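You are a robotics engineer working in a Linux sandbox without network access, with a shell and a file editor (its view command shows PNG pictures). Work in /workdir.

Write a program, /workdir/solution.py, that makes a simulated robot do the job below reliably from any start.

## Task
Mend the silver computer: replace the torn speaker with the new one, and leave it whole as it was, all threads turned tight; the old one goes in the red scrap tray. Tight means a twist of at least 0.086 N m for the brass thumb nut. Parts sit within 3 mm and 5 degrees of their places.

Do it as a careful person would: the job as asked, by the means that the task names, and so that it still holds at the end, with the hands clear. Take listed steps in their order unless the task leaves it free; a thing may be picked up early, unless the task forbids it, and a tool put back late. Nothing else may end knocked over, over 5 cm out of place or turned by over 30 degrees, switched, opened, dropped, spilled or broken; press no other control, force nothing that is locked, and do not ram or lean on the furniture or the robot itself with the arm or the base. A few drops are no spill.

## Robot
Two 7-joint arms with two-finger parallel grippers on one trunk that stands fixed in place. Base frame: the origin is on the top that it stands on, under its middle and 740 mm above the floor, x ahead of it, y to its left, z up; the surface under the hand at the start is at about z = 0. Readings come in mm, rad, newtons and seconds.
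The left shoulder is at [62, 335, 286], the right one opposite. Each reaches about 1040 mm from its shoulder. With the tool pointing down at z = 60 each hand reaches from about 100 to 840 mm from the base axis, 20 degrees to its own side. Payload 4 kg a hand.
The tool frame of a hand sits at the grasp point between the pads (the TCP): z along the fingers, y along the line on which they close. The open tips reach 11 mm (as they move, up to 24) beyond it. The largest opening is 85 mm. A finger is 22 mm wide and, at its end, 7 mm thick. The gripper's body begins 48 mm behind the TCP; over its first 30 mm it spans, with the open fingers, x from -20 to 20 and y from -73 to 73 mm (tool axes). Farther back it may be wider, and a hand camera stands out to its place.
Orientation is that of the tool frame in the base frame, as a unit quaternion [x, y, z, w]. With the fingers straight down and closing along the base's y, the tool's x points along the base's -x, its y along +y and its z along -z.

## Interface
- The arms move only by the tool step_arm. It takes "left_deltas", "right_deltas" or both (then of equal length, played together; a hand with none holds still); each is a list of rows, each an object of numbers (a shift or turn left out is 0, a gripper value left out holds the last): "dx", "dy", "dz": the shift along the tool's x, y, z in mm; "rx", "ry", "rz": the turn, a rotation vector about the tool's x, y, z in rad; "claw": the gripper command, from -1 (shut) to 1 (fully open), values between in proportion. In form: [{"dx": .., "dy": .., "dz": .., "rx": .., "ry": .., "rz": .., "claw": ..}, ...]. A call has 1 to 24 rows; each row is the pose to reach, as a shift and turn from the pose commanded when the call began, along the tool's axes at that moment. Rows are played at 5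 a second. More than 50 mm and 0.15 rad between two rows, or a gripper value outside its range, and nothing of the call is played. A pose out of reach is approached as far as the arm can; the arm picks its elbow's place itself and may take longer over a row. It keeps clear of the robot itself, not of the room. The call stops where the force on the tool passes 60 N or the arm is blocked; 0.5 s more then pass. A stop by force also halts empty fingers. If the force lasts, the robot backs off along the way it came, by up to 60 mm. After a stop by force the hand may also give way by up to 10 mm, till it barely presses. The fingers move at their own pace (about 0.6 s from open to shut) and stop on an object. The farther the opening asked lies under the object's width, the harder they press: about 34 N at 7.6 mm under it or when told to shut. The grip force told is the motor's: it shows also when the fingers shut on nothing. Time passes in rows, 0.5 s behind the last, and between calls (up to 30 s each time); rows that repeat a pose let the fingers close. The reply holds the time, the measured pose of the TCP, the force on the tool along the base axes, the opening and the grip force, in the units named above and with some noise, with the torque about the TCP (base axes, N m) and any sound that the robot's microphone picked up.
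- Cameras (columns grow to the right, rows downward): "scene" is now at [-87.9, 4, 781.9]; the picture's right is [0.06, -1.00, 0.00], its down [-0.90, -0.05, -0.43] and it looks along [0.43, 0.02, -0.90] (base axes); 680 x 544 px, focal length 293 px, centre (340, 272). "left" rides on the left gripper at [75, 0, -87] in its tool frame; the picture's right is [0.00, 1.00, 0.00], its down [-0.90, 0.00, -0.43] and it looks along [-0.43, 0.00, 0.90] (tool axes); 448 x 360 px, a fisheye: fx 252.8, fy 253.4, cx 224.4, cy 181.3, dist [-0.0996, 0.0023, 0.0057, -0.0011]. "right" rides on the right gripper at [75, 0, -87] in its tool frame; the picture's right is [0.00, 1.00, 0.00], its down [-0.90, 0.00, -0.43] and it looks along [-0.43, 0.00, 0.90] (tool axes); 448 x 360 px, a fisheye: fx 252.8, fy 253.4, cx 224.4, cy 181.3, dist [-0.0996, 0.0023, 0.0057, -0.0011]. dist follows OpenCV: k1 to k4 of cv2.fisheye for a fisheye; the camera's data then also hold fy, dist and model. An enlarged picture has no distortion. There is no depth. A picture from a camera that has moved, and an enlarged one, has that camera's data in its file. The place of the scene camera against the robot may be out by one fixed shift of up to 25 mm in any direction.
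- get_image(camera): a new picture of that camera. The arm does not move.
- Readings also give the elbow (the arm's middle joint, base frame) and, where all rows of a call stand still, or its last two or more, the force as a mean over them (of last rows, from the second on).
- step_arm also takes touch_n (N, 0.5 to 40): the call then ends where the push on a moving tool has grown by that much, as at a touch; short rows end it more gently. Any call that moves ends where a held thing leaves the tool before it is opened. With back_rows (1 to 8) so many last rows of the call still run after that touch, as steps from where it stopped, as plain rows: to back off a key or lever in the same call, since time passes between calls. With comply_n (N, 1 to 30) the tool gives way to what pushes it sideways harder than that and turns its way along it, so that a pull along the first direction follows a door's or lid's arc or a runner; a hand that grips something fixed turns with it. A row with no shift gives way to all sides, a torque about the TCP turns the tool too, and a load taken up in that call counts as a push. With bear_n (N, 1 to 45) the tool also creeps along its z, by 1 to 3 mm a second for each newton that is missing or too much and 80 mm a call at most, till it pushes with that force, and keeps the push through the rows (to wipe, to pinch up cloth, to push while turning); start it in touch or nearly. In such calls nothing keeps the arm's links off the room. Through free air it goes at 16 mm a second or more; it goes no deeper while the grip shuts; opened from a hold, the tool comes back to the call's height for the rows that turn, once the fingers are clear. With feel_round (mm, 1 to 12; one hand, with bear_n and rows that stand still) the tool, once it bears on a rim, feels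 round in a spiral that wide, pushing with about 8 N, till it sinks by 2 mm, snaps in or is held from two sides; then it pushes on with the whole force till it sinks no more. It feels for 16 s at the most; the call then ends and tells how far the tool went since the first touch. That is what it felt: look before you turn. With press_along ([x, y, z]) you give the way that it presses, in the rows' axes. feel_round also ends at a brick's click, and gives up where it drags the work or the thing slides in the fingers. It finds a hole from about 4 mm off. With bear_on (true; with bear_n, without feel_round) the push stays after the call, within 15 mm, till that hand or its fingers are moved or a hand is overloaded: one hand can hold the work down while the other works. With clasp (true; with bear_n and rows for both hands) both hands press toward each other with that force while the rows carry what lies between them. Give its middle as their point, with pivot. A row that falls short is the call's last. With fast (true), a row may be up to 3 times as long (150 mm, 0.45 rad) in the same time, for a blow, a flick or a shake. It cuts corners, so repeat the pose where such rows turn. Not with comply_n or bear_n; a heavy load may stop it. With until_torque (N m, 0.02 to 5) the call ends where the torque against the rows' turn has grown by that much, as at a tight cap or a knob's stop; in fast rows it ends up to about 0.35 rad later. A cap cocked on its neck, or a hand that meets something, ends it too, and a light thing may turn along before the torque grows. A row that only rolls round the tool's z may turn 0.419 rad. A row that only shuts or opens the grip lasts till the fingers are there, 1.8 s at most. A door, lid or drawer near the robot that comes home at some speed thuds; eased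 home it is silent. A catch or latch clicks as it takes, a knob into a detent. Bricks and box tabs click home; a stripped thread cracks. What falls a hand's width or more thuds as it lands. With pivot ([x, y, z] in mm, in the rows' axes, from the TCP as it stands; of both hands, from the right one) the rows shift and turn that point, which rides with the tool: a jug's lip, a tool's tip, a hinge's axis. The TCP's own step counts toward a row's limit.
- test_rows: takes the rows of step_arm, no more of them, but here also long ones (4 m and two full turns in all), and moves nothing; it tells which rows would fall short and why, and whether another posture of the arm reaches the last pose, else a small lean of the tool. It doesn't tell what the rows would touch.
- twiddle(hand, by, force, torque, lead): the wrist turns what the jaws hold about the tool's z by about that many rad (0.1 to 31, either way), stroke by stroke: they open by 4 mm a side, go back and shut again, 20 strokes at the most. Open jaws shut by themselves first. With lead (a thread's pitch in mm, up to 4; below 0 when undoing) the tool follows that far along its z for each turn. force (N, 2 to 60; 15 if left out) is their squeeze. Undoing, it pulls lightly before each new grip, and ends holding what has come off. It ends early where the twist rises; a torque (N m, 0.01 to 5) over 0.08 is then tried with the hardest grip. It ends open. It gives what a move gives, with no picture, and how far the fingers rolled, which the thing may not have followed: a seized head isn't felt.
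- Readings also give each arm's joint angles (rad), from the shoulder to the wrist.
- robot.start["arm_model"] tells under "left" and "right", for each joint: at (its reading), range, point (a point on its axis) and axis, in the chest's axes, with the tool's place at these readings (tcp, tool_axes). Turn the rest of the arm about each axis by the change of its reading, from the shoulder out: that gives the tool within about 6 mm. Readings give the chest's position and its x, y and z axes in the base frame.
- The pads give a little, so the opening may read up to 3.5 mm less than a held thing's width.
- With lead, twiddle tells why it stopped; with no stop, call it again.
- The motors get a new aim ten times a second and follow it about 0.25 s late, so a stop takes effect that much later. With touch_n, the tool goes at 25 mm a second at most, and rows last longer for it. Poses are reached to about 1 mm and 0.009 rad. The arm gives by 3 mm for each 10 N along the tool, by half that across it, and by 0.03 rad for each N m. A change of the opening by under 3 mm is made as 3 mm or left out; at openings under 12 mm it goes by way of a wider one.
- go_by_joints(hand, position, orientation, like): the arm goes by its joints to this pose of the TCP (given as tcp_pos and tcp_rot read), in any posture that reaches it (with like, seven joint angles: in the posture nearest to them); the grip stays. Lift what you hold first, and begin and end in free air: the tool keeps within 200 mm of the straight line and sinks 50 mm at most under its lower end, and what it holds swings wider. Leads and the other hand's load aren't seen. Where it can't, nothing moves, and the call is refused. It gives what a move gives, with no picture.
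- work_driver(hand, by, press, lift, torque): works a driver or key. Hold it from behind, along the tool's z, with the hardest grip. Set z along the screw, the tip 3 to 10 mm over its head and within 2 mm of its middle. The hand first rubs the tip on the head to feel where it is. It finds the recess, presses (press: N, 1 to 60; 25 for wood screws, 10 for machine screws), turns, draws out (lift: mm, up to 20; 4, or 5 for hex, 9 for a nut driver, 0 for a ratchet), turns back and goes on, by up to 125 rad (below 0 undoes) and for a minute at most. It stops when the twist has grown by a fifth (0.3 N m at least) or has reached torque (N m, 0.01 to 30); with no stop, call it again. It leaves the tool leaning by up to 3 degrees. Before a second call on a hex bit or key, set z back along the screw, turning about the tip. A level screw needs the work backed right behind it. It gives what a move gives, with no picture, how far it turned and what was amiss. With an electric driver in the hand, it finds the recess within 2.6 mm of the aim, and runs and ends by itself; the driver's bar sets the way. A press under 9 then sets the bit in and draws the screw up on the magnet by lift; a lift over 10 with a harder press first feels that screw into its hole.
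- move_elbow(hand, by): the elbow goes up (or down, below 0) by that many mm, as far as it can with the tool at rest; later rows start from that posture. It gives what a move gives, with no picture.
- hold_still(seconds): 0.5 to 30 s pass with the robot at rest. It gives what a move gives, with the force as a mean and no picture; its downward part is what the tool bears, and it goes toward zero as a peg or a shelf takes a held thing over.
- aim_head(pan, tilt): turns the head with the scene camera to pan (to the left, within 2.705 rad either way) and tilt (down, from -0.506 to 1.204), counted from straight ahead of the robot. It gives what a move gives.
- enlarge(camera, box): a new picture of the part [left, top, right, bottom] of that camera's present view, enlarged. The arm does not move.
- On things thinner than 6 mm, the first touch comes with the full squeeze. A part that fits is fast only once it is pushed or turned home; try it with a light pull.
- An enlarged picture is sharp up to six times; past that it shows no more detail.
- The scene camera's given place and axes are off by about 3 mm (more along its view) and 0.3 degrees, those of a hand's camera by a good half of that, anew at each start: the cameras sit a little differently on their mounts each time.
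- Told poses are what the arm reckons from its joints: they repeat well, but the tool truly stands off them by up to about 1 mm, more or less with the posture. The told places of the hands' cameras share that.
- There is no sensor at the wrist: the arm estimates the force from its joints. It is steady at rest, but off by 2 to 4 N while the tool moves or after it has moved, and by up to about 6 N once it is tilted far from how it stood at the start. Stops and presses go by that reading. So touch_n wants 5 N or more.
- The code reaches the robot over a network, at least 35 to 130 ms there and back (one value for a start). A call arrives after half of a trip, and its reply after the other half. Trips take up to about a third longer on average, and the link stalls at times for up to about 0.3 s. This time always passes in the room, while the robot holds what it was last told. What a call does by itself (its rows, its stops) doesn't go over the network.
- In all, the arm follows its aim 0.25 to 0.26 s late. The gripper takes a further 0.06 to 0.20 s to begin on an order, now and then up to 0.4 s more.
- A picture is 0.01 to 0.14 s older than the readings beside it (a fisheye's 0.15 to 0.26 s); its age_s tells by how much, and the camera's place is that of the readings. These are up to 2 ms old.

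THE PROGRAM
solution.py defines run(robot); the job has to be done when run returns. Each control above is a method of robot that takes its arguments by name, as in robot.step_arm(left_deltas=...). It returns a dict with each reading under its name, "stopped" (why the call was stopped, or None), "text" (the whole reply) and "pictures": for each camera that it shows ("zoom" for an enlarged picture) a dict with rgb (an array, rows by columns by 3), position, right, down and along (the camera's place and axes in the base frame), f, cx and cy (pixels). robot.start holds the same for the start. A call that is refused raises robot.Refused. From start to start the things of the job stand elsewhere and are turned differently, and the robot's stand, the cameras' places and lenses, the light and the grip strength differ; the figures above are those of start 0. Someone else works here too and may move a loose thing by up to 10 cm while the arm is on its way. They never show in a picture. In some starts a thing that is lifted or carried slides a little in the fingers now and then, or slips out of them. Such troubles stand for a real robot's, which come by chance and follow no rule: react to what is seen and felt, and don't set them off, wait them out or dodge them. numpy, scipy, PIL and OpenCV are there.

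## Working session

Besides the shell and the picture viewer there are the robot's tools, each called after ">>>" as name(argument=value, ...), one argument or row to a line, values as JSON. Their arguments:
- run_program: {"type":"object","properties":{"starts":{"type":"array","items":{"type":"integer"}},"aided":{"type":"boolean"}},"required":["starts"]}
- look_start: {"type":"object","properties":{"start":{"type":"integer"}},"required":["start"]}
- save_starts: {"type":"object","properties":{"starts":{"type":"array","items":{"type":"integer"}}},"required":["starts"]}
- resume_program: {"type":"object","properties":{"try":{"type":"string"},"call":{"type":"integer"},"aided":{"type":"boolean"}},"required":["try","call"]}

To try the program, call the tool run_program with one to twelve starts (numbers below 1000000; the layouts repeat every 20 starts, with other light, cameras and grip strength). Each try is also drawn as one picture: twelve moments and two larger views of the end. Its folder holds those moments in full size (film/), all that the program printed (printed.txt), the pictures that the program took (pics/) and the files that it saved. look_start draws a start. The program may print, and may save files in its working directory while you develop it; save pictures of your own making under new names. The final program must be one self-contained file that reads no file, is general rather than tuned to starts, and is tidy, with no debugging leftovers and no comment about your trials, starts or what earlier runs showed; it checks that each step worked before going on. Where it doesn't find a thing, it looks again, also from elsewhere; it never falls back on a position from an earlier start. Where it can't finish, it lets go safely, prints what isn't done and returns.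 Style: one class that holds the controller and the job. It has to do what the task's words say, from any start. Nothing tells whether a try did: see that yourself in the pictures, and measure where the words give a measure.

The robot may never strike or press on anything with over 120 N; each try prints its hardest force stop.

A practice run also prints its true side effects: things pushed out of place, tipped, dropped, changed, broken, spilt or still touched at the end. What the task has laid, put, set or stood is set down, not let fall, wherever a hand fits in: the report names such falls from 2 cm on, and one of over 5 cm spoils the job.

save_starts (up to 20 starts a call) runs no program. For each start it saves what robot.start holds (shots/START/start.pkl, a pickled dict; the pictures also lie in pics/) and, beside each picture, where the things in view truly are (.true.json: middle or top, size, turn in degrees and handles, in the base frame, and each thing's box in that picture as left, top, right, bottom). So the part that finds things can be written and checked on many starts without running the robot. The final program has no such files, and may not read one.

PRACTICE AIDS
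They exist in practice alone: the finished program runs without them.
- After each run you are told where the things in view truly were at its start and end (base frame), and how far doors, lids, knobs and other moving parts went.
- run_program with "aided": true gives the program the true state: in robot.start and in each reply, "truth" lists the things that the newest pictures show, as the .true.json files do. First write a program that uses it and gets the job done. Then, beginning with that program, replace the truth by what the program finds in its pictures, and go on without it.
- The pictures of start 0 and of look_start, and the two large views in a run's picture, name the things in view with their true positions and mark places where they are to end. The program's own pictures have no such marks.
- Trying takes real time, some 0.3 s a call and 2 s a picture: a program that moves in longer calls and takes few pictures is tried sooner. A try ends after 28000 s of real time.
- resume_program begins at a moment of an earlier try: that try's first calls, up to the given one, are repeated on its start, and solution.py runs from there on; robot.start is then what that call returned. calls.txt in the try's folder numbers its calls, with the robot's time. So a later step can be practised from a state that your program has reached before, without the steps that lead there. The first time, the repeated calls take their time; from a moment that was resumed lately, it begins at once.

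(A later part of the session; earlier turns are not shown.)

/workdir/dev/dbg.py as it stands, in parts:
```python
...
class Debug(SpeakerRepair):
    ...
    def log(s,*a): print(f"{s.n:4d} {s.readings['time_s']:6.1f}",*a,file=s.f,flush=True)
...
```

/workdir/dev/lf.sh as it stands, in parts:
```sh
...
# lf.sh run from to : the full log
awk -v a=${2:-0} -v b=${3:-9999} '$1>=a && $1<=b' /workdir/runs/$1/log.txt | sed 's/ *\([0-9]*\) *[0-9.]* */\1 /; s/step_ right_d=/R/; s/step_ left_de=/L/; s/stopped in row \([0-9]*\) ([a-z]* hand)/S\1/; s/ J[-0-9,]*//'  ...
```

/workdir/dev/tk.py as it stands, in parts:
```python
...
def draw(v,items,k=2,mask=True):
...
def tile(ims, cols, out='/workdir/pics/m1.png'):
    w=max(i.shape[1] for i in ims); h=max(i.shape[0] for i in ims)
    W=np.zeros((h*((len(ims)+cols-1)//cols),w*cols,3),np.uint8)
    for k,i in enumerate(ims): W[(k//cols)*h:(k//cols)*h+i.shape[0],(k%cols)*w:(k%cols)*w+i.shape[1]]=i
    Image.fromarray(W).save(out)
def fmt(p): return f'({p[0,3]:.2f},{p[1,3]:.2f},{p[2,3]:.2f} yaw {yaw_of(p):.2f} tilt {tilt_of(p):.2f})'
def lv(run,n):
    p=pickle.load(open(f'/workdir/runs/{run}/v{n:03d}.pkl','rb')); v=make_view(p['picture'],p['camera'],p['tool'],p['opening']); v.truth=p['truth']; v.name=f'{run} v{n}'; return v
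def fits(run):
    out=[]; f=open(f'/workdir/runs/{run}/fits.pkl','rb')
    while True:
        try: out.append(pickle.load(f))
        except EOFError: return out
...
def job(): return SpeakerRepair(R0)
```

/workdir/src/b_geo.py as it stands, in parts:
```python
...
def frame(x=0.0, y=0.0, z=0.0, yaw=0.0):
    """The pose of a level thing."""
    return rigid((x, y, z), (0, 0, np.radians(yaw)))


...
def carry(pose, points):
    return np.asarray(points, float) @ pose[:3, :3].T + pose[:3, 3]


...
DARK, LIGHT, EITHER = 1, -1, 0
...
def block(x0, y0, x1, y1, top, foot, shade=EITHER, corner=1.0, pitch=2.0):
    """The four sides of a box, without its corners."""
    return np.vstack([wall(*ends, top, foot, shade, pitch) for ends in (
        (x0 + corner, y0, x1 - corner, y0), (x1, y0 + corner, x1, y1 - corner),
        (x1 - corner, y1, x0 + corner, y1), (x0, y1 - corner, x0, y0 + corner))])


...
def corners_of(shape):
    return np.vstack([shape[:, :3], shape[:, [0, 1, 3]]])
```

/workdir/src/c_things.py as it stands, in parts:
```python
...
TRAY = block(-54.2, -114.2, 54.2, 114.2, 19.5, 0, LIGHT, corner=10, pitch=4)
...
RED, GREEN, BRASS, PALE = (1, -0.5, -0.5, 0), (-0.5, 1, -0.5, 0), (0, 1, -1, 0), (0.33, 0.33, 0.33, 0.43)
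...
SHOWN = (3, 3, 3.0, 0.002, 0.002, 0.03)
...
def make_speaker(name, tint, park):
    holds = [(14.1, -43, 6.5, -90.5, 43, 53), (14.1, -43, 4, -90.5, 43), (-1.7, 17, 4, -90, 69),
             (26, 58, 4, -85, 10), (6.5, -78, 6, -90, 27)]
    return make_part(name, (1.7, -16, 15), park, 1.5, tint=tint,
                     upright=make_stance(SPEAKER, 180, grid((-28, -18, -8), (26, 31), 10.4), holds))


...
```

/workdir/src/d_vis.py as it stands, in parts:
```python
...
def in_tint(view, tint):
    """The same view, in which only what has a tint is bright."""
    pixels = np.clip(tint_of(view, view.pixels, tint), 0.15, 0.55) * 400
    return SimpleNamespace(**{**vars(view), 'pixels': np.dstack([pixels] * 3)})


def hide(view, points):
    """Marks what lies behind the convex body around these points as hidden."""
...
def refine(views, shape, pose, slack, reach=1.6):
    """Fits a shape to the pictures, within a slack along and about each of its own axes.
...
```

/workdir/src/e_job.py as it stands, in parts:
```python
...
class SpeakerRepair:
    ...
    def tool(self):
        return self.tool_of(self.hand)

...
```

```bash
cd /workdir && cat > dev/ll.sh <<'E'
#!/bin/bash
# ll.sh run from to [width]: compact log with grips and lowers
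awk -v a=${2:-0} -v b=${3:-9999} '$1>=a && $1<=b' /workdir/runs/$1/log.txt | grep -v "cpu\|enlar\|move_" | awk '/     step_/{ if ($0 ~ /_d(e)?=1 /) { match($0,/ o [0-9.]+/); print $1, "grip", substr($0,RSTART,RLENGTH)} ; next} {print}' | sed 's/TRUE (\([^,]*\),\([^,]*\),[^)]*)/T(\1,\2)/; s/ *\([0-9]*\) *[0-9.]* /\1 /; s/RuntimeError//; s/seen //; s/match //; s/thumb //' | cut -c1-${4:-150}
E
chmod +x dev/ll.sh; grep -n "DROP\|=====" runs/027_start62/log.txt | head -8; dev/ll.sh 027_start62 42 110 | head -50; echo; dev/ll.sh 027_start78 12 45 | head -30
```

```text
1:   0    0.0 ===== survey real 0
17:  15   30.5 ===== seek scrap tray new speaker real 28
27:  22   41.3 ===== take_off link real 43
47:  39   69.3 ===== take_off guard real 69
56:  46   82.0 DROP guard (425.7,-89.2,73.0 y-90.0 t0.1)
157: 126  256.7 ===== take_off far thumb nut real 271
210: 175  370.7 ===== ferry link real 414
226: 186  386.6 DROP link (347.7,49.2,73.2 y-89.9 t0.4)
43   lower gap -0.2 off [-0.1  0.1]
44 grip  o 56.7
46 DROP guard (425.7,-89.2,73.0 y-90.0 t0.1)
48 grip  o 69.1
48 !!!!! ('the guard was dropped on purpose')
52 v13 sight guard (414.7,-93.3,12.1 y-2.8 t0.0) 1.00 0.89 T(416.0,-93.0) tilt 0 ERR -1.3 -0.3 0.1 0.2
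52   hold right (0.0,20.2,25.8 y-90.0 t0.0) 56.8 misses 0 crowd 18
54 v14 spot guard (415.1,-93.6,12.3 y-3.2 t0.0) 1.00 0.84 T(416.0,-93.0) tilt 0 ERR -0.9 -0.6 0.3 -0.2
56   lower gap 5.6 off [0.7 0.3]
57 grip  o 69.1
58 grip  o 0.0
59 grip  o 69.1
59 !!!!! ('the fingers did not close on the guard')
64 v16 sight guard (445.5,-94.5,12.2 y-4.2 t0.0) 1.00 0.88 T(446.0,-94.0) tilt 0 ERR -0.5 -0.5 0.2 -0.2
64   hold right (0.0,-39.0,26.5 y-90.0 t0.0) 56.8 misses 0 crowd 1
66 v17 spot guard (445.5,-94.2,12.5 y-4.2 t0.0) 1.00 0.98 T(446.0,-94.0) tilt 0 ERR -0.5 -0.2 0.5 -0.2
68   lower gap 5.6 off [0.6 0.2]
69 grip  o 66.3
70 grip  o 0.0
71 grip  o 66.3
71 !!!!! ('the fingers did not close on the guard')
76 v19 sight guard (475.4,-95.6,12.2 y-4.6 t0.0) 1.00 0.88 T(476.0,-96.0) tilt 0 ERR -0.6 0.4 0.2 0.4
76   hold right (0.0,20.2,25.8 y-90.0 t0.0) 56.8 misses 0 crowd 0
78 v20 spot guard (475.4,-95.7,12.4 y-4.8 t0.0) 1.00 0.92 T(476.0,-96.0) tilt 0 ERR -0.6 0.3 0.4 0.2
80   lower gap 5.5 off [1.  0.4]
81 grip  o 69.1
82 grip  o 0.0
83 grip  o 69.1
83 !!!!! ('the fingers did not close on the guard')
88 v22 sight guard (477.5,-96.0,12.2 y-4.3 t0.0) 1.00 0.90 T(478.0,-96.0) tilt 0 ERR -0.5 -0.0 0.2 -0.3
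88   hold right (0.0,0.0,26.5 y-90.0 t0.0) 56.8 misses 1 crowd 0
90 v23 spot guard (477.4,-95.9,12.4 y-4.2 t0.0) 1.00 0.98 T(478.0,-96.0) tilt 0 ERR -0.6 0.1 0.4 -0.2
92   lower gap 5.5 off [ 0.2 -0.2]
93 grip  o 66.3
94 grip  o 0.0
95 grip  o 66.3
95 !!!!! ('the fingers did not close on the guard')
100 v25 sight guard (482.6,-95.7,12.1 y-5.0 t0.0) 1.00 0.89 T(483.0,-96.0) tilt 0 ERR -0.4 0.3 0.1 0.0
100   hold right (0.0,-25.0,26.5 y-90.0 t0.0) 56.8 misses 2 crowd 0
102 v26 spot guard (482.9,-95.8,12.4 y-4.9 t0.0) 1.00 0.96 T(483.0,-96.0) tilt 0 ERR -0.1 0.2 0.4 0.1
104   lower gap 5.3 off [0.2 0.4]
105 grip  o 66.3
106 grip  o 0.0
107 grip  o 66.3
107 !!!!! ('the fingers did not close on the guard')

13 v3 spot computer (201.4,80.2,3.1 y0.4 t0.1) 0.96 0.85 T(201.0,80.0) tilt 0 ERR 0.4 0.2 3.1 0.4
15 v4 spot computer (200.0,79.8,-0.2 y0.4 t0.1) 0.98 0.78 T(201.0,80.0) tilt 0 ERR -1.0 -0.2 -0.2 0.4
15 ===== seek scrap tray new speaker real 25
22 v6 sight scrap tray NOT FOUND 
22 v6 sight new speaker (170.5,-199.8,8.0 y167.3 t0.0) 1.00 0.75 T(172.0,-198.0) tilt 0 ERR -1.5 -1.8 -0.0 -0.7
26 v8 sight scrap tray NOT FOUND 
30 v10 sight scrap tray NOT FOUND 
34 v12 sight scrap tray NOT FOUND 
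38 v14 sight scrap tray NOT FOUND 
42 v16 sight scrap tray NOT FOUND 
```

```bash
cd /workdir && dev/ll.sh 027_start78 42 75 | head -12; cat > dev/t13.py <<'E'
exec(open('/workdir/dev/tk.py').read())
ims=[]; j=job(); run='027_start78'
true=frame(386,-191,8)
F=[f for f in fits(run) if f['name']=='scrap tray']
for f in F:
    n=f['n']; vs=[lv(run,n-1),lv(run,n)]; ts=[in_tint(v,RED) for v in vs]
    r=refine(ts,TRAY,true,SHOWN,4); print(n,vs[0].tool[:3,3].round(),'found' if f['fit'] else '-',fmt(r.pose),round(r.seen,2),round(r.match,2),round(r.worst,2))
    if n in(6,F[-1]['n']):
        for v,t in zip(vs,ts):
            ims.append(draw(v,[],1)); t.picture=dict(t.picture,rgb=t.pixels.astype(np.uint8)); ims.append(draw(t,[(TRAY,r.pose)],1))
tile(ims,4)
E
rm -f pics/m1.png; python3 dev/t13.py
```

```text
42 v16 sight scrap tray NOT FOUND 
47 v18 sight scrap tray NOT FOUND 
47 !!!!! ('the scrap tray could not be found')
51 v20 sight scrap tray (381.9,-189.0,12.3 y0.4 t0.0) 0.92 0.88 T(386.0,-191.0) tilt 0 ERR -4.1 2.0 4.3 0.4
51 v20 sight new speaker (170.5,-199.7,8.0 y167.2 t0.0) 1.00 0.76 T(172.0,-198.0) tilt 0 ERR -1.5 -1.7 -0.0 -0.8
51 ===== take_off link real 85
53 v21 spot computer (199.8,79.9,0.2 y0.3 t0.0) 0.49 0.80 T(201.0,80.0) tilt 0 ERR -1.2 -0.1 0.2 0.3
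57   lower gap -0.4 off [-0.1  0.2]
58 grip  o 32.1
62 v23 load link (458.1,-350.2,47.7 y0.4 t3.3) 0.69 1.00 T(459.0,-352.0) tilt 0 ERR -0.8 1.5 -0.3 0.4
62       in hand [-1.   0.   0.1] [ 0.1  3.5 -0.2]
65   lower gap 0.4 off [-0.   0.9]
6 [ 247. -155.  170.] - (382.01,-189.27,12.20 yaw 0.23 tilt 0.04) 0.94 0.79 0.73
8 [ 367. -173.  170.] - (384.64,-190.14,11.94 yaw 0.21 tilt 0.02) 1.0 0.62 0.5
10 [196.  75. 170.] - (383.85,-189.03,9.60 yaw 0.65 tilt 0.01) 0.48 0.88 0.82
12 [357.  46. 170.] - (385.80,-187.56,14.01 yaw 0.28 tilt 0.01) 0.68 0.52 0.5
14 [ 306. -324.  170.] - (381.97,-191.69,11.54 yaw 0.51 tilt 0.02) 0.6 0.84 0.8
16 [ 478. -313.  170.] - (385.29,-192.16,10.85 yaw 0.35 tilt 0.01) 0.66 0.68 0.5
18 [164. 214. 171.] - (385.52,-191.05,7.89 yaw 0.74 tilt 0.00) 0.09 1.0 0.86
20 [ 248. -155.  170.] found (381.92,-189.05,12.28 yaw 0.38 tilt 0.03) 0.92 0.88 0.75
```

View /workdir/pics/m1.png

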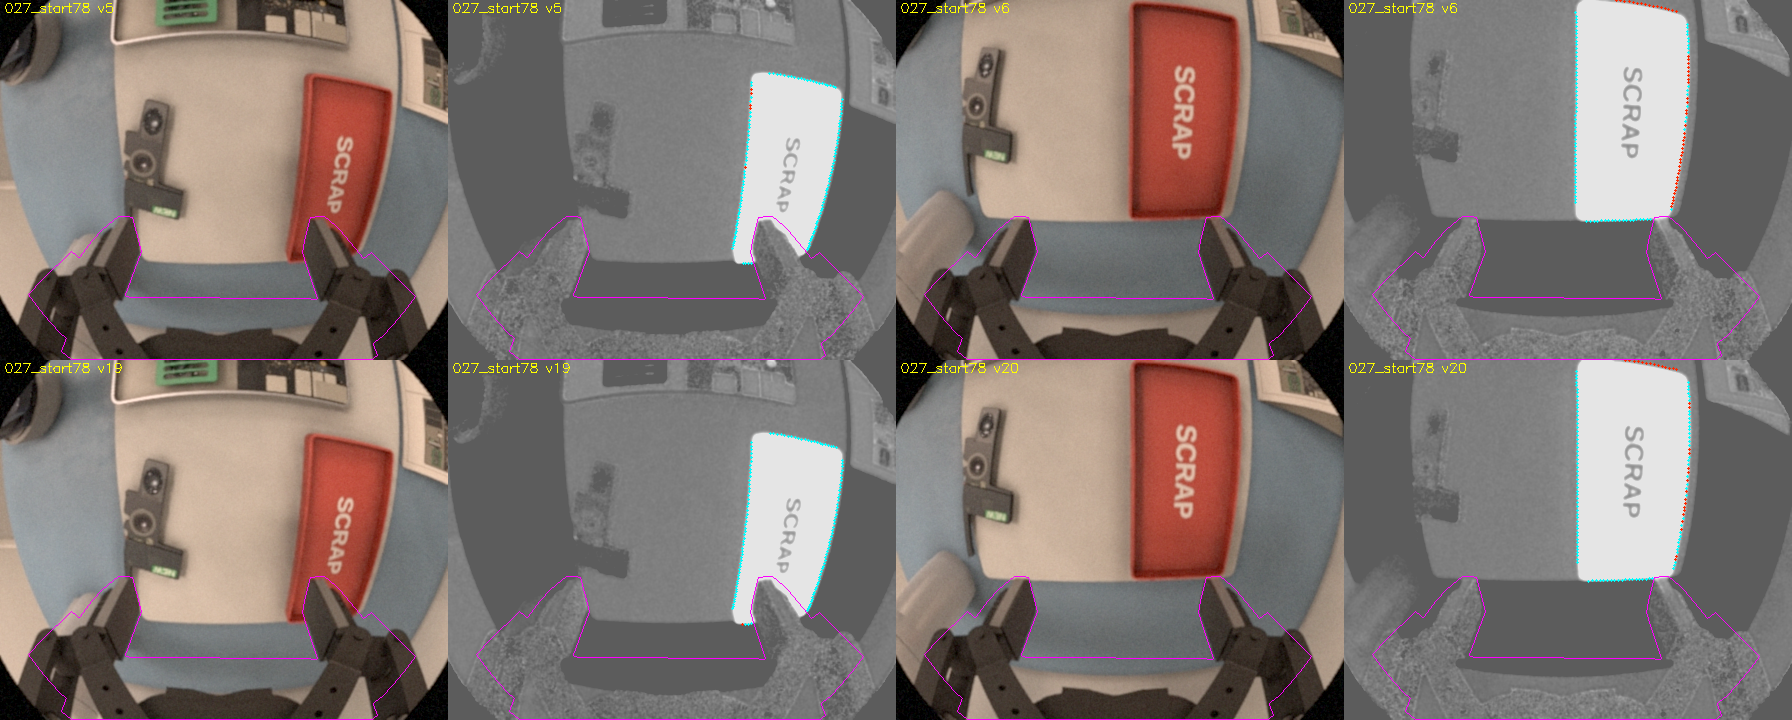

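```bash
cd /workdir && cat > dev/t14.py <<'E'
exec(open('/workdir/dev/tk.py').read())
import os
D=[]
for run in sorted(os.listdir('runs')):
    if run[:3] not in('022','026','027'): continue
    for f in fits(run):
        if f['name']=='scrap tray':
            vs=[lv(run,f['n']-k) for k in ((1,0) if f['kind']=='sight' else (0,))]
            t=[t for t in vs[-1].truth if t['name']=='red scrap tray' and 'centre' in t]
            if not t: continue
            if f['load']:
                p=make_speaker('x',RED,(0,0,0)); hide(vs[0],carry(vs[0].tool@f['load'][1],corners_of(p.shape)))
            D.append((run,f['kind'],[in_tint(v,RED) for v in vs],frame(*t[0]['centre'][:2],8,t[0]['yaw']+90)))
print(len(D))
for hx,hy,top,foot in [(54.2,114.2,19.5,0),(54.2,114.2,19.5,4),(54.2,114.2,19.5,8),(55,115,19.5,4),(55,115,19.5,8),(55,115,19.5,12),(55,115,19.5,19.5),(55.5,115.5,19.5,8),(55.5,115.5,19.5,12)]:
    S=block(-hx,-hy,hx,hy,top,foot,LIGHT,corner=10,pitch=4); R=[]
    for run,k,vs,true in D:
        r=refine(vs,S,true,SHOWN,4)
        if r.seen>0.6 or k=='spot': R.append([r.match,r.worst,*(r.pose-true)[:3,3],k=='spot'])
    R=np.array(R)
    for k in (0,1):
        Q=R[R[:,5]==k]; print(hx,hy,top,foot,'spot' if k else 'sight',len(Q),'match',np.percentile(Q[:,0],[0,10,50]).round(2),'err',Q[:,2:5].mean(0).round(1),Q[:,2:5].std(0).round(1))
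E
OMP_NUM_THREADS=1 python3 dev/t14.py
```

```text
43
54.2 114.2 19.5 0 sight 31 match [0.52 0.75 0.92] err [-0.9  0.4  1.6] [1.2 1.  1.5]
54.2 114.2 19.5 0 spot 10 match [0.91 0.92 0.93] err [0.4 1.7 1.1] [0.4 0.8 0.7]
54.2 114.2 19.5 4 sight 31 match [0.51 0.64 0.81] err [-1.1  0.6  1.8] [1.1 1.2 1.6]
54.2 114.2 19.5 4 spot 10 match [0.91 0.92 0.93] err [0.4 1.7 1.1] [0.4 0.8 0.7]
54.2 114.2 19.5 8 sight 31 match [0.51 0.62 0.72] err [-1.3  0.7  2.1] [1.1 1.5 1.7]
54.2 114.2 19.5 8 spot 10 match [0.91 0.92 0.93] err [0.4 1.7 1.1] [0.4 0.8 0.7]
55 115 19.5 4 sight 31 match [0.67 0.75 0.99] err [-0.4 -0.  -0.3] [1.1 1.  1.6]
55 115 19.5 4 spot 10 match [0.91 0.92 0.94] err [ 0.3  0.4 -0.8] [0.4 0.8 0.7]
55 115 19.5 8 sight 31 match [0.68 0.73 0.82] err [-0.5  0.1 -0.1] [1.1 1.3 1.6]
55 115 19.5 8 spot 10 match [0.91 0.92 0.94] err [ 0.3  0.4 -0.8] [0.4 0.8 0.7]
55 115 19.5 12 sight 31 match [0.61 0.69 0.79] err [-0.7  0.2  0.2] [1.1 1.6 1.6]
55 115 19.5 12 spot 10 match [0.91 0.92 0.94] err [ 0.3  0.4 -0.8] [0.4 0.8 0.7]
55 115 19.5 19.5 sight 30 match [0.57 0.7  0.74] err [-0.9 -0.   0.8] [1.1 0.7 1.9]
55 115 19.5 19.5 spot 10 match [0.91 0.92 0.94] err [ 0.3  0.4 -0.8] [0.4 0.8 0.7]
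55.5 115.5 19.5 8 sight 30 match [0.74 0.75 0.86] err [-0.  -0.3 -1.5] [1.  1.1 1.6]
55.5 115.5 19.5 8 spot 10 match [0.91 0.91 0.94] err [ 0.2 -0.4 -2. ] [0.4 0.8 0.7]
55.5 115.5 19.5 12 sight 30 match [0.73 0.75 0.81] err [-0.2 -0.2 -1.2] [0.9 1.5 1.6]
55.5 115.5 19.5 12 spot 10 match [0.91 0.91 0.94] err [ 0.2 -0.4 -2. ] [0.4 0.8 0.7]
```

```bash
cd /workdir && sed -i 's/^for hx,hy,top,foot in .*/for hx,hy,top,foot in [(55,115,19.5,0),(55,115,19.5,1.5),(55,115,19.5,3),(54.8,114.8,19.5,1.5)]:/' dev/t14.py && OMP_NUM_THREADS=1 python3 dev/t14.py | grep sight; grep -n "DROP" runs/027_start73/log.txt runs/027_start78/log.txt runs/027_start81/log.txt | cut -c1-120; dev/ll.sh 027_start73 235 320 | head -48
```

```text
55 115 19.5 0 sight 31 match [0.66 0.8  0.94] err [-0.1 -0.1 -0.5] [1.2 0.8 1.6]
55 115 19.5 1.5 sight 31 match [0.68 0.82 0.97] err [-0.2 -0.1 -0.4] [1.2 0.8 1.6]
55 115 19.5 3 sight 31 match [0.66 0.79 1.  ] err [-0.3 -0.  -0.4] [1.2 0.9 1.6]
54.8 114.8 19.5 1.5 sight 31 match [0.59 0.83 0.99] err [-0.4  0.1  0.1] [1.2 0.9 1.6]
runs/027_start73/log.txt:37:  31   56.5 DROP link (493.1,-275.4,73.0 y-90.1 t0.0)
runs/027_start73/log.txt:75:  61  123.4 DROP guard (505.4,-174.8,73.0 y-90.1 t0.0)
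runs/027_start73/log.txt:171: 142  303.4 DROP link (347.9,49.7,72.7 y-89.8 t2.3)
runs/027_start73/log.txt:215: 175  373.1 DROP far thumb nut (365.5,-58.4,73.1 y-90.0 t0.0)
runs/027_start78/log.txt:141: 124  244.4 DROP far thumb nut (374.5,-270.1,73.0 y-89.6 t0.1)
runs/027_start78/log.txt:185: 157  306.1 DROP link (334.8,-80.8,73.1 y-89.0 t2.0)
runs/027_start81/log.txt:37:  31   55.5 DROP link (406.7,-193.5,73.0 y-90.1 t0.0)
runs/027_start81/log.txt:75:  61  115.9 DROP guard (275.8,17.9,73.0 y-90.2 t0.1)
runs/027_start81/log.txt:683: 582 1141.3 DROP far thumb nut (372.0,-220.8,72.9 y-90.1 t0.0)
runs/027_start81/log.txt:722: 612 1197.8 DROP link (394.7,-166.6,73.1 y-90.1 t0.0)
runs/027_start81/log.txt:766: 645 1268.3 DROP far thumb nut (354.5,-234.7,72.9 y-147.5 t0.0)
runs/027_start81/log.txt:826: 690 1351.9 DROP link (298.0,48.5,73.1 y-90.0 t0.1)
runs/027_start81/log.txt:873: 724 1424.2 DROP far thumb nut (362.6,-193.7,73.0 y-90.1 t0.0)
235   lower gap -0.0 off [-0.1  0.2]
236 grip  o 0.0
237 grip  o 23.9
237 !!!!! ('the fingers did not close on the far nut')
242 v54 sight far nut TOPPLED (372.2,-65.2,7.9 y-90.6 t0.0) 1.00 0.88 T(372.0,-66.0) tilt 90 ERR 0.2 0.8 -2.6 88.4
242   hold right (0.0,-3.0,26.5 y-90.0 t0.0) 14.5 misses 4 crowd 5
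244 v55 spot far nut TOPPLED (373.1,-66.0,8.0 y-89.5 t0.0) 1.00 0.66 T(372.0,-66.0) tilt 90 ERR 1.1 0.0 -2.5 89.5
245   lower gap 17.6 off [-0.1 -0.4]
245 !!!!! ('the fingers met something on the way to the far nut')
250 v57 sight far nut (195.4,134.3,12.6 y-0.3 t1.9) 1.00 0.81 T(203.0,130.0) tilt 0 ERR -7.5 4.3 -15.4 0.0
250   hold right (-4.9,4.9,27.5 y-45.0 t0.0) 14.5 misses 0 crowd 22
252 v58 spot far nut NOT FOUND T(203.0,130.0) tilt 0 ERR -7.5 4.3 -15.4 0.0
252 !!!!! ('the far nut is not where it was')
256 v60 sight far nut TOPPLED (188.5,138.8,0.0 y-90.6 t0.0) 1.00 0.93 T(203.0,130.0) tilt 0 ERR -14.5 8.8 -28.0 89.4
256   hold right (-7.0,-0.0,30.5 y0.0 t0.0) 9 misses 0 crowd 35
258 v61 spot far nut TOPPLED NOT FOUND T(203.0,130.0) tilt 0 ERR -14.5 8.8 -28.0 89.4
258 !!!!! ('the far nut is not where it was')
262 v63 sight far nut TOPPLED (356.2,49.8,23.1 y46.0 t0.8) 1.00 0.77 T(372.0,-66.0) tilt 90 ERR -15.8 115.8 12.6 45.0
262   hold right (0.0,0.0,30.5 y-180.0 t0.0) 9 misses 1 crowd 0
264 v64 spot far nut TOPPLED (351.5,58.9,20.3 y47.4 t0.9) 0.73 0.75 T(372.0,-66.0) tilt 90 ERR -20.4 124.9 9.8 46.4
267   lower gap -1.2 off [ 0.2 -0. ]
268 grip  o 0.0
269 grip  o 16.1
269 !!!!! ('the fingers did not close on the far nut')
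274 v66 sight far nut TOPPLED (188.8,138.7,0.0 y-92.9 t0.0) 1.00 1.00 T(203.0,130.0) tilt 0 ERR -14.2 8.7 -28.0 87.1
274   hold right (0.0,-3.5,28.0 y-90.0 t0.0) 14.5 misses 1 crowd 57
276 v67 spot far nut TOPPLED (188.7,138.9,0.0 y-85.8 t0.0) 1.00 0.57 T(203.0,130.0) tilt 0 ERR -14.3 8.9 -28.0 -85.8
278   lower gap 33.5 off [ 0.4 -0.3]
278 !!!!! ('the fingers met something on the way to the far nut')
286 v69 sight far nut TOPPLED (291.6,63.3,7.9 y-88.8 t0.0) 1.00 0.72 T(203.0,130.0) tilt 0 ERR 88.6 -66.7 -20.1 -88.8
286   hold right (3.5,0.0,30.5 y-180.0 t0.0) 9 misses 0 crowd 12
289 v70 spot far nut TOPPLED (291.6,68.2,7.9 y-90.5 t0.0) 1.00 0.68 T(203.0,130.0) tilt 0 ERR 88.6 -61.8 -20.1 89.5
292   lower gap 10.7 off [ 0.6 -0. ]
293 grip  o 16.4
294 grip  o 0.0
295 grip  o 16.1
295 !!!!! ('the fingers did not close on the far nut')
304 v72 sight far nut TOPPLED (355.8,49.8,24.5 y41.4 t1.4) 1.00 0.77 T(372.0,-66.0) tilt 90 ERR -16.1 115.7 14.0 40.4
304   hold right (0.0,0.0,28.0 y-90.0 t0.0) 14.5 misses 2 crowd 0
306 v73 spot far nut TOPPLED NOT FOUND T(372.0,-66.0) tilt 90 ERR -16.1 115.7 14.0 40.4
306 !!!!! ('the far nut is not where it was')
310 v75 sight far nut TOPPLED (291.6,63.4,7.9 y87.7 t0.0) 1.00 0.77 T(203.0,130.0) tilt 0 ERR 88.6 -66.6 -20.1 87.7
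310   hold right (0.0,0.0,28.0 y90.0 t0.0) 14.5 misses 1 crowd 13
312 v76 spot far nut TOPPLED NOT FOUND T(203.0,130.0) tilt 0 ERR 88.6 -66.6 -20.1 87.7
312 !!!!! ('the far nut is not where it was')
316 v78 sight far nut TOPPLED (189.7,137.8,2.1 y-87.7 t3.7) 1.00 0.93 T(203.0,130.0) tilt 0 ERR -13.5 7.9 -25.9 -87.7
316   hold right (0.0,-3.0,26.5 y-90.0 t0.0) 14.5 misses 2 crowd 63
318 v79 spot far nut TOPPLED NOT FOUND T(203.0,130.0) tilt 0 ERR -13.5 7.9 -25.9 -87.7
```

```bash
cd /workdir && dev/ll.sh 027_start73 175 236 | head -34; echo; dev/ll.sh 027_start78 157 215 | head -30; echo;  dev/ll.sh 027_start81 61 135 | head -36
```

```text
175 DROP far nut (365.5,-58.4,73.1 y-90.0 t0.0)
177 grip  o 22.9
177 !!!!! ('the far nut was dropped on purpose')
181 v36 sight far nut TOPPLED (376.5,-65.6,7.9 y-91.3 t0.0) 1.00 0.97 T(376.0,-66.0) tilt 90 ERR 0.5 0.4 -2.6 88.7
181   hold right (-7.0,-0.0,30.5 y0.0 t0.0) 9 misses 0 crowd 17
183 v37 spot far nut TOPPLED (376.3,-65.0,8.0 y-89.1 t0.0) 1.00 1.00 T(376.0,-66.0) tilt 90 ERR 0.3 1.0 -2.5 -89.1
186   lower gap 0.0 off [0.2 0. ]
187 grip  o 12.0
188 grip  o 16.1
188 !!!!! ('the fingers did not close on the far nut')
193 v39 sight far nut TOPPLED (374.7,-65.7,7.9 y-94.4 t0.0) 1.00 0.72 T(375.0,-66.0) tilt 90 ERR -0.3 0.3 -2.6 84.6
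193   hold right (0.0,0.0,30.5 y0.0 t0.0) 9 misses 1 crowd 18
195 v40 spot far nut TOPPLED (374.4,-65.5,7.8 y-90.8 t0.0) 1.00 0.98 T(375.0,-66.0) tilt 90 ERR -0.6 0.5 -2.7 88.2
198   lower gap -0.6 off [ 0.6 -0.4]
199 grip  o 12.0
200 grip  o 16.4
200 !!!!! ('the fingers did not close on the far nut')
205 v42 sight far nut TOPPLED (373.0,-65.7,7.8 y-90.5 t0.0) 1.00 0.78 T(373.0,-66.0) tilt 90 ERR 0.0 0.3 -2.7 -89.5
205   hold right (-7.0,-0.0,30.5 y0.0 t0.0) 9 misses 2 crowd 17
207 v43 spot far nut TOPPLED (373.2,-64.8,7.9 y-90.3 t0.0) 1.00 0.95 T(373.0,-66.0) tilt 90 ERR 0.2 1.2 -2.6 -89.3
209   lower gap -1.5 off [0.3 0.3]
210 grip  o 12.0
211 grip  o 16.1
211 !!!!! ('the fingers did not close on the far nut')
216 v45 sight far nut TOPPLED (398.5,51.8,8.1 y-81.4 t0.0) 1.00 0.77 T(372.0,-66.0) tilt 90 ERR 26.5 117.8 -2.4 -82.4
216   hold right (0.0,4.0,26.5 y-90.0 t0.0) 14.5 misses 0 crowd 0
218 v46 spot far nut TOPPLED NOT FOUND T(372.0,-66.0) tilt 90 ERR 26.5 117.8 -2.4 -82.4
218 !!!!! ('the far nut is not where it was')
222 v48 sight far nut TOPPLED (372.2,-65.8,7.9 y-89.2 t0.0) 1.00 0.93 T(372.0,-66.0) tilt 90 ERR 0.2 0.2 -2.6 89.8
222   hold right (0.0,-3.5,28.0 y-90.0 t0.0) 14.5 misses 3 crowd 0
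224 v49 spot far nut TOPPLED (373.1,-65.9,8.0 y-90.0 t0.0) 1.00 0.70 T(372.0,-66.0) tilt 90 ERR 1.1 0.1 -2.5 89.0
225   lower gap 16.1 off [0.1 0.8]
225 !!!!! ('the fingers met something on the way to the far nut')
230 v51 sight far nut TOPPLED (348.8,61.5,28.1 y-45.3 t0.5) 1.00 0.76 T(372.0,-66.0) tilt 90 ERR -23.2 127.5 17.6 -46.3

157 DROP link (334.8,-80.8,73.1 y-89.0 t2.0)
159 grip  o 42.9
159 !!!!! ('the link was dropped on purpose')
163 v38 sight link (331.8,-58.6,7.9 y-16.9 t0.0) 1.00 0.96 T(334.0,-57.0) tilt 180 ERR -2.2 -1.6 -0.1 0.1
163   hold right (-0.0,7.0,26.5 y-90.0 t0.0) 31.6 misses 0 crowd 9
165 v39 spot link (332.8,-57.2,8.1 y-16.8 t0.0) 1.00 0.90 T(334.0,-57.0) tilt 180 ERR -1.2 -0.2 0.1 0.2
167   label [-0.03, 0.1] brass 1.0
167   hold right (-0.0,3.5,26.5 y-90.0 t0.0) 31.6 misses 0 crowd 8
169 v41 spot link UPTURNED (332.4,-56.8,8.3 y-17.5 t0.0) 1.00 0.89 T(334.0,-57.0) tilt 180 ERR -1.6 0.2 0.3 -0.5
171   label [-0.04, 0.11] brass 1.0
172   lower gap 15.8 off [-0.3 -1. ]
172 !!!!! ('the fingers met something on the way to the link')
177 v44 sight link UPTURNED (331.8,-58.6,7.9 y-17.0 t0.0) 1.00 0.92 T(334.0,-57.0) tilt 180 ERR -2.2 -1.6 -0.1 -0.0
177   hold right (-0.0,7.0,26.5 y-90.0 t0.0) 31.6 misses 0 crowd 9
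179 v45 spot link UPTURNED (332.9,-57.4,8.1 y-17.2 t0.0) 1.00 0.89 T(334.0,-57.0) tilt 180 ERR -1.1 -0.4 0.1 -0.2
182   label [-0.03, 0.09] brass 0.99
183   lower gap 15.7 off [ 0.1 -0.2]
183 !!!!! ('the fingers met something on the way to the link')
188 v48 sight link UPTURNED (331.9,-58.4,8.0 y-16.8 t0.0) 1.00 0.95 T(334.0,-57.0) tilt 180 ERR -2.1 -1.4 -0.0 0.2
188   hold right (-0.0,6.9,26.4 y-90.0 t17.0) 31.6 misses 1 crowd 10
190 v49 spot link UPTURNED (333.0,-57.4,8.1 y-17.9 t0.0) 1.00 0.69 T(334.0,-57.0) tilt 180 ERR -1.0 -0.4 0.1 -0.9
192   label [-0.02, 0.1] brass 0.99
194   lower gap 15.2 off [-0.1 -1. ]
194 !!!!! ('the fingers met something on the way to the link')
199 v52 sight link UPTURNED (331.8,-58.4,8.0 y-17.1 t0.0) 1.00 0.96 T(334.0,-57.0) tilt 180 ERR -2.2 -1.4 -0.0 -0.1
199   hold right (-0.0,7.0,25.5 y-90.0 t0.0) 31.6 misses 2 crowd 10
201 v53 spot link UPTURNED (333.0,-57.0,8.2 y-17.4 t0.0) 1.00 0.89 T(334.0,-57.0) tilt 180 ERR -1.0 0.0 0.2 -0.4
203   label [-0.02, 0.1] brass 0.99
204   lower gap 16.2 off [-0.1  0.4]
204 !!!!! ('the fingers met something on the way to the link')

61 DROP guard (275.8,17.9,73.0 y-90.2 t0.1)
63 grip  o 68.8
63 !!!!! ('the guard was dropped on purpose')
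67 v17 sight guard (264.7,-3.2,-0.9 y2.6 t16.0) 1.00 0.59 T(267.0,-4.0) tilt 30 ERR -3.0 -0.7 -20.1 2.6
67   hold right (0.0,0.0,26.5 y-90.0 t0.0) 56.8 misses 0 crowd 0
69 v18 spot guard (265.7,-9.5,-0.6 y1.8 t15.8) 1.00 0.58 T(267.0,-4.0) tilt 30 ERR -1.9 -7.0 -19.8 1.8
72   lower gap 6.2 off [0. 0.]
73 grip  o 65.9
74 grip  o 58.1
78 grip  o 66.2
78 !!!!! ('the guard slipped out of the fingers')
82 v20 sight guard (523.9,-210.9,-10.0 y-11.6 t2.1) 1.00 0.90 T(524.0,-211.0) tilt 180 ERR 0.1 0.3 -10.0 -0.6
82   hold right (0.0,20.2,25.8 y-90.0 t0.0) 56.8 misses 0 crowd 0
84 v21 spot guard (524.4,-210.9,-10.4 y-12.4 t1.6) 1.00 0.82 T(524.0,-211.0) tilt 180 ERR 0.6 0.2 -10.4 -1.4
86   lower gap 2.2 off [0.7 0.5]
87 grip  o 57.4
90 grip  o 68.8
91 grip  o 57.4
94 grip  o 68.8
95 grip  o 57.4
98 grip  o 68.8
99 grip  o 57.4
102 grip  o 68.8
103 grip  o 57.4
106 grip  o 68.8
106 !!!!! ('the guard does not come away')
111 v23 sight guard (524.8,-212.6,-9.4 y-12.9 t0.6) 1.00 0.88 T(524.0,-213.0) tilt 180 ERR 0.8 0.5 -9.4 0.1
111   hold right (0.0,0.0,26.5 y-90.0 t0.0) 56.8 misses 1 crowd 0
113 v24 spot guard (525.2,-212.1,-10.1 y-14.2 t0.5) 1.00 0.76 T(524.0,-213.0) tilt 180 ERR 1.3 0.9 -10.1 -1.2
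115   lower gap 1.1 off [0.5 0. ]
116 grip  o 0.0
117 grip  o 66.2
117 !!!!! ('the fingers did not close on the guard')
122 v26 sight guard (552.9,-297.4,-7.9 y-12.2 t1.0) 1.00 0.82 T(553.0,-298.0) tilt 180 ERR -0.1 0.5 -7.9 -0.2
122   hold right (0.0,20.2,25.8 y-90.0 t0.0) 56.8 misses 0 crowd 0
124 v27 spot guard (554.2,-297.2,-8.3 y-14.3 t1.1) 1.00 0.76 T(553.0,-298.0) tilt 180 ERR 1.2 0.7 -8.3 -2.3
```

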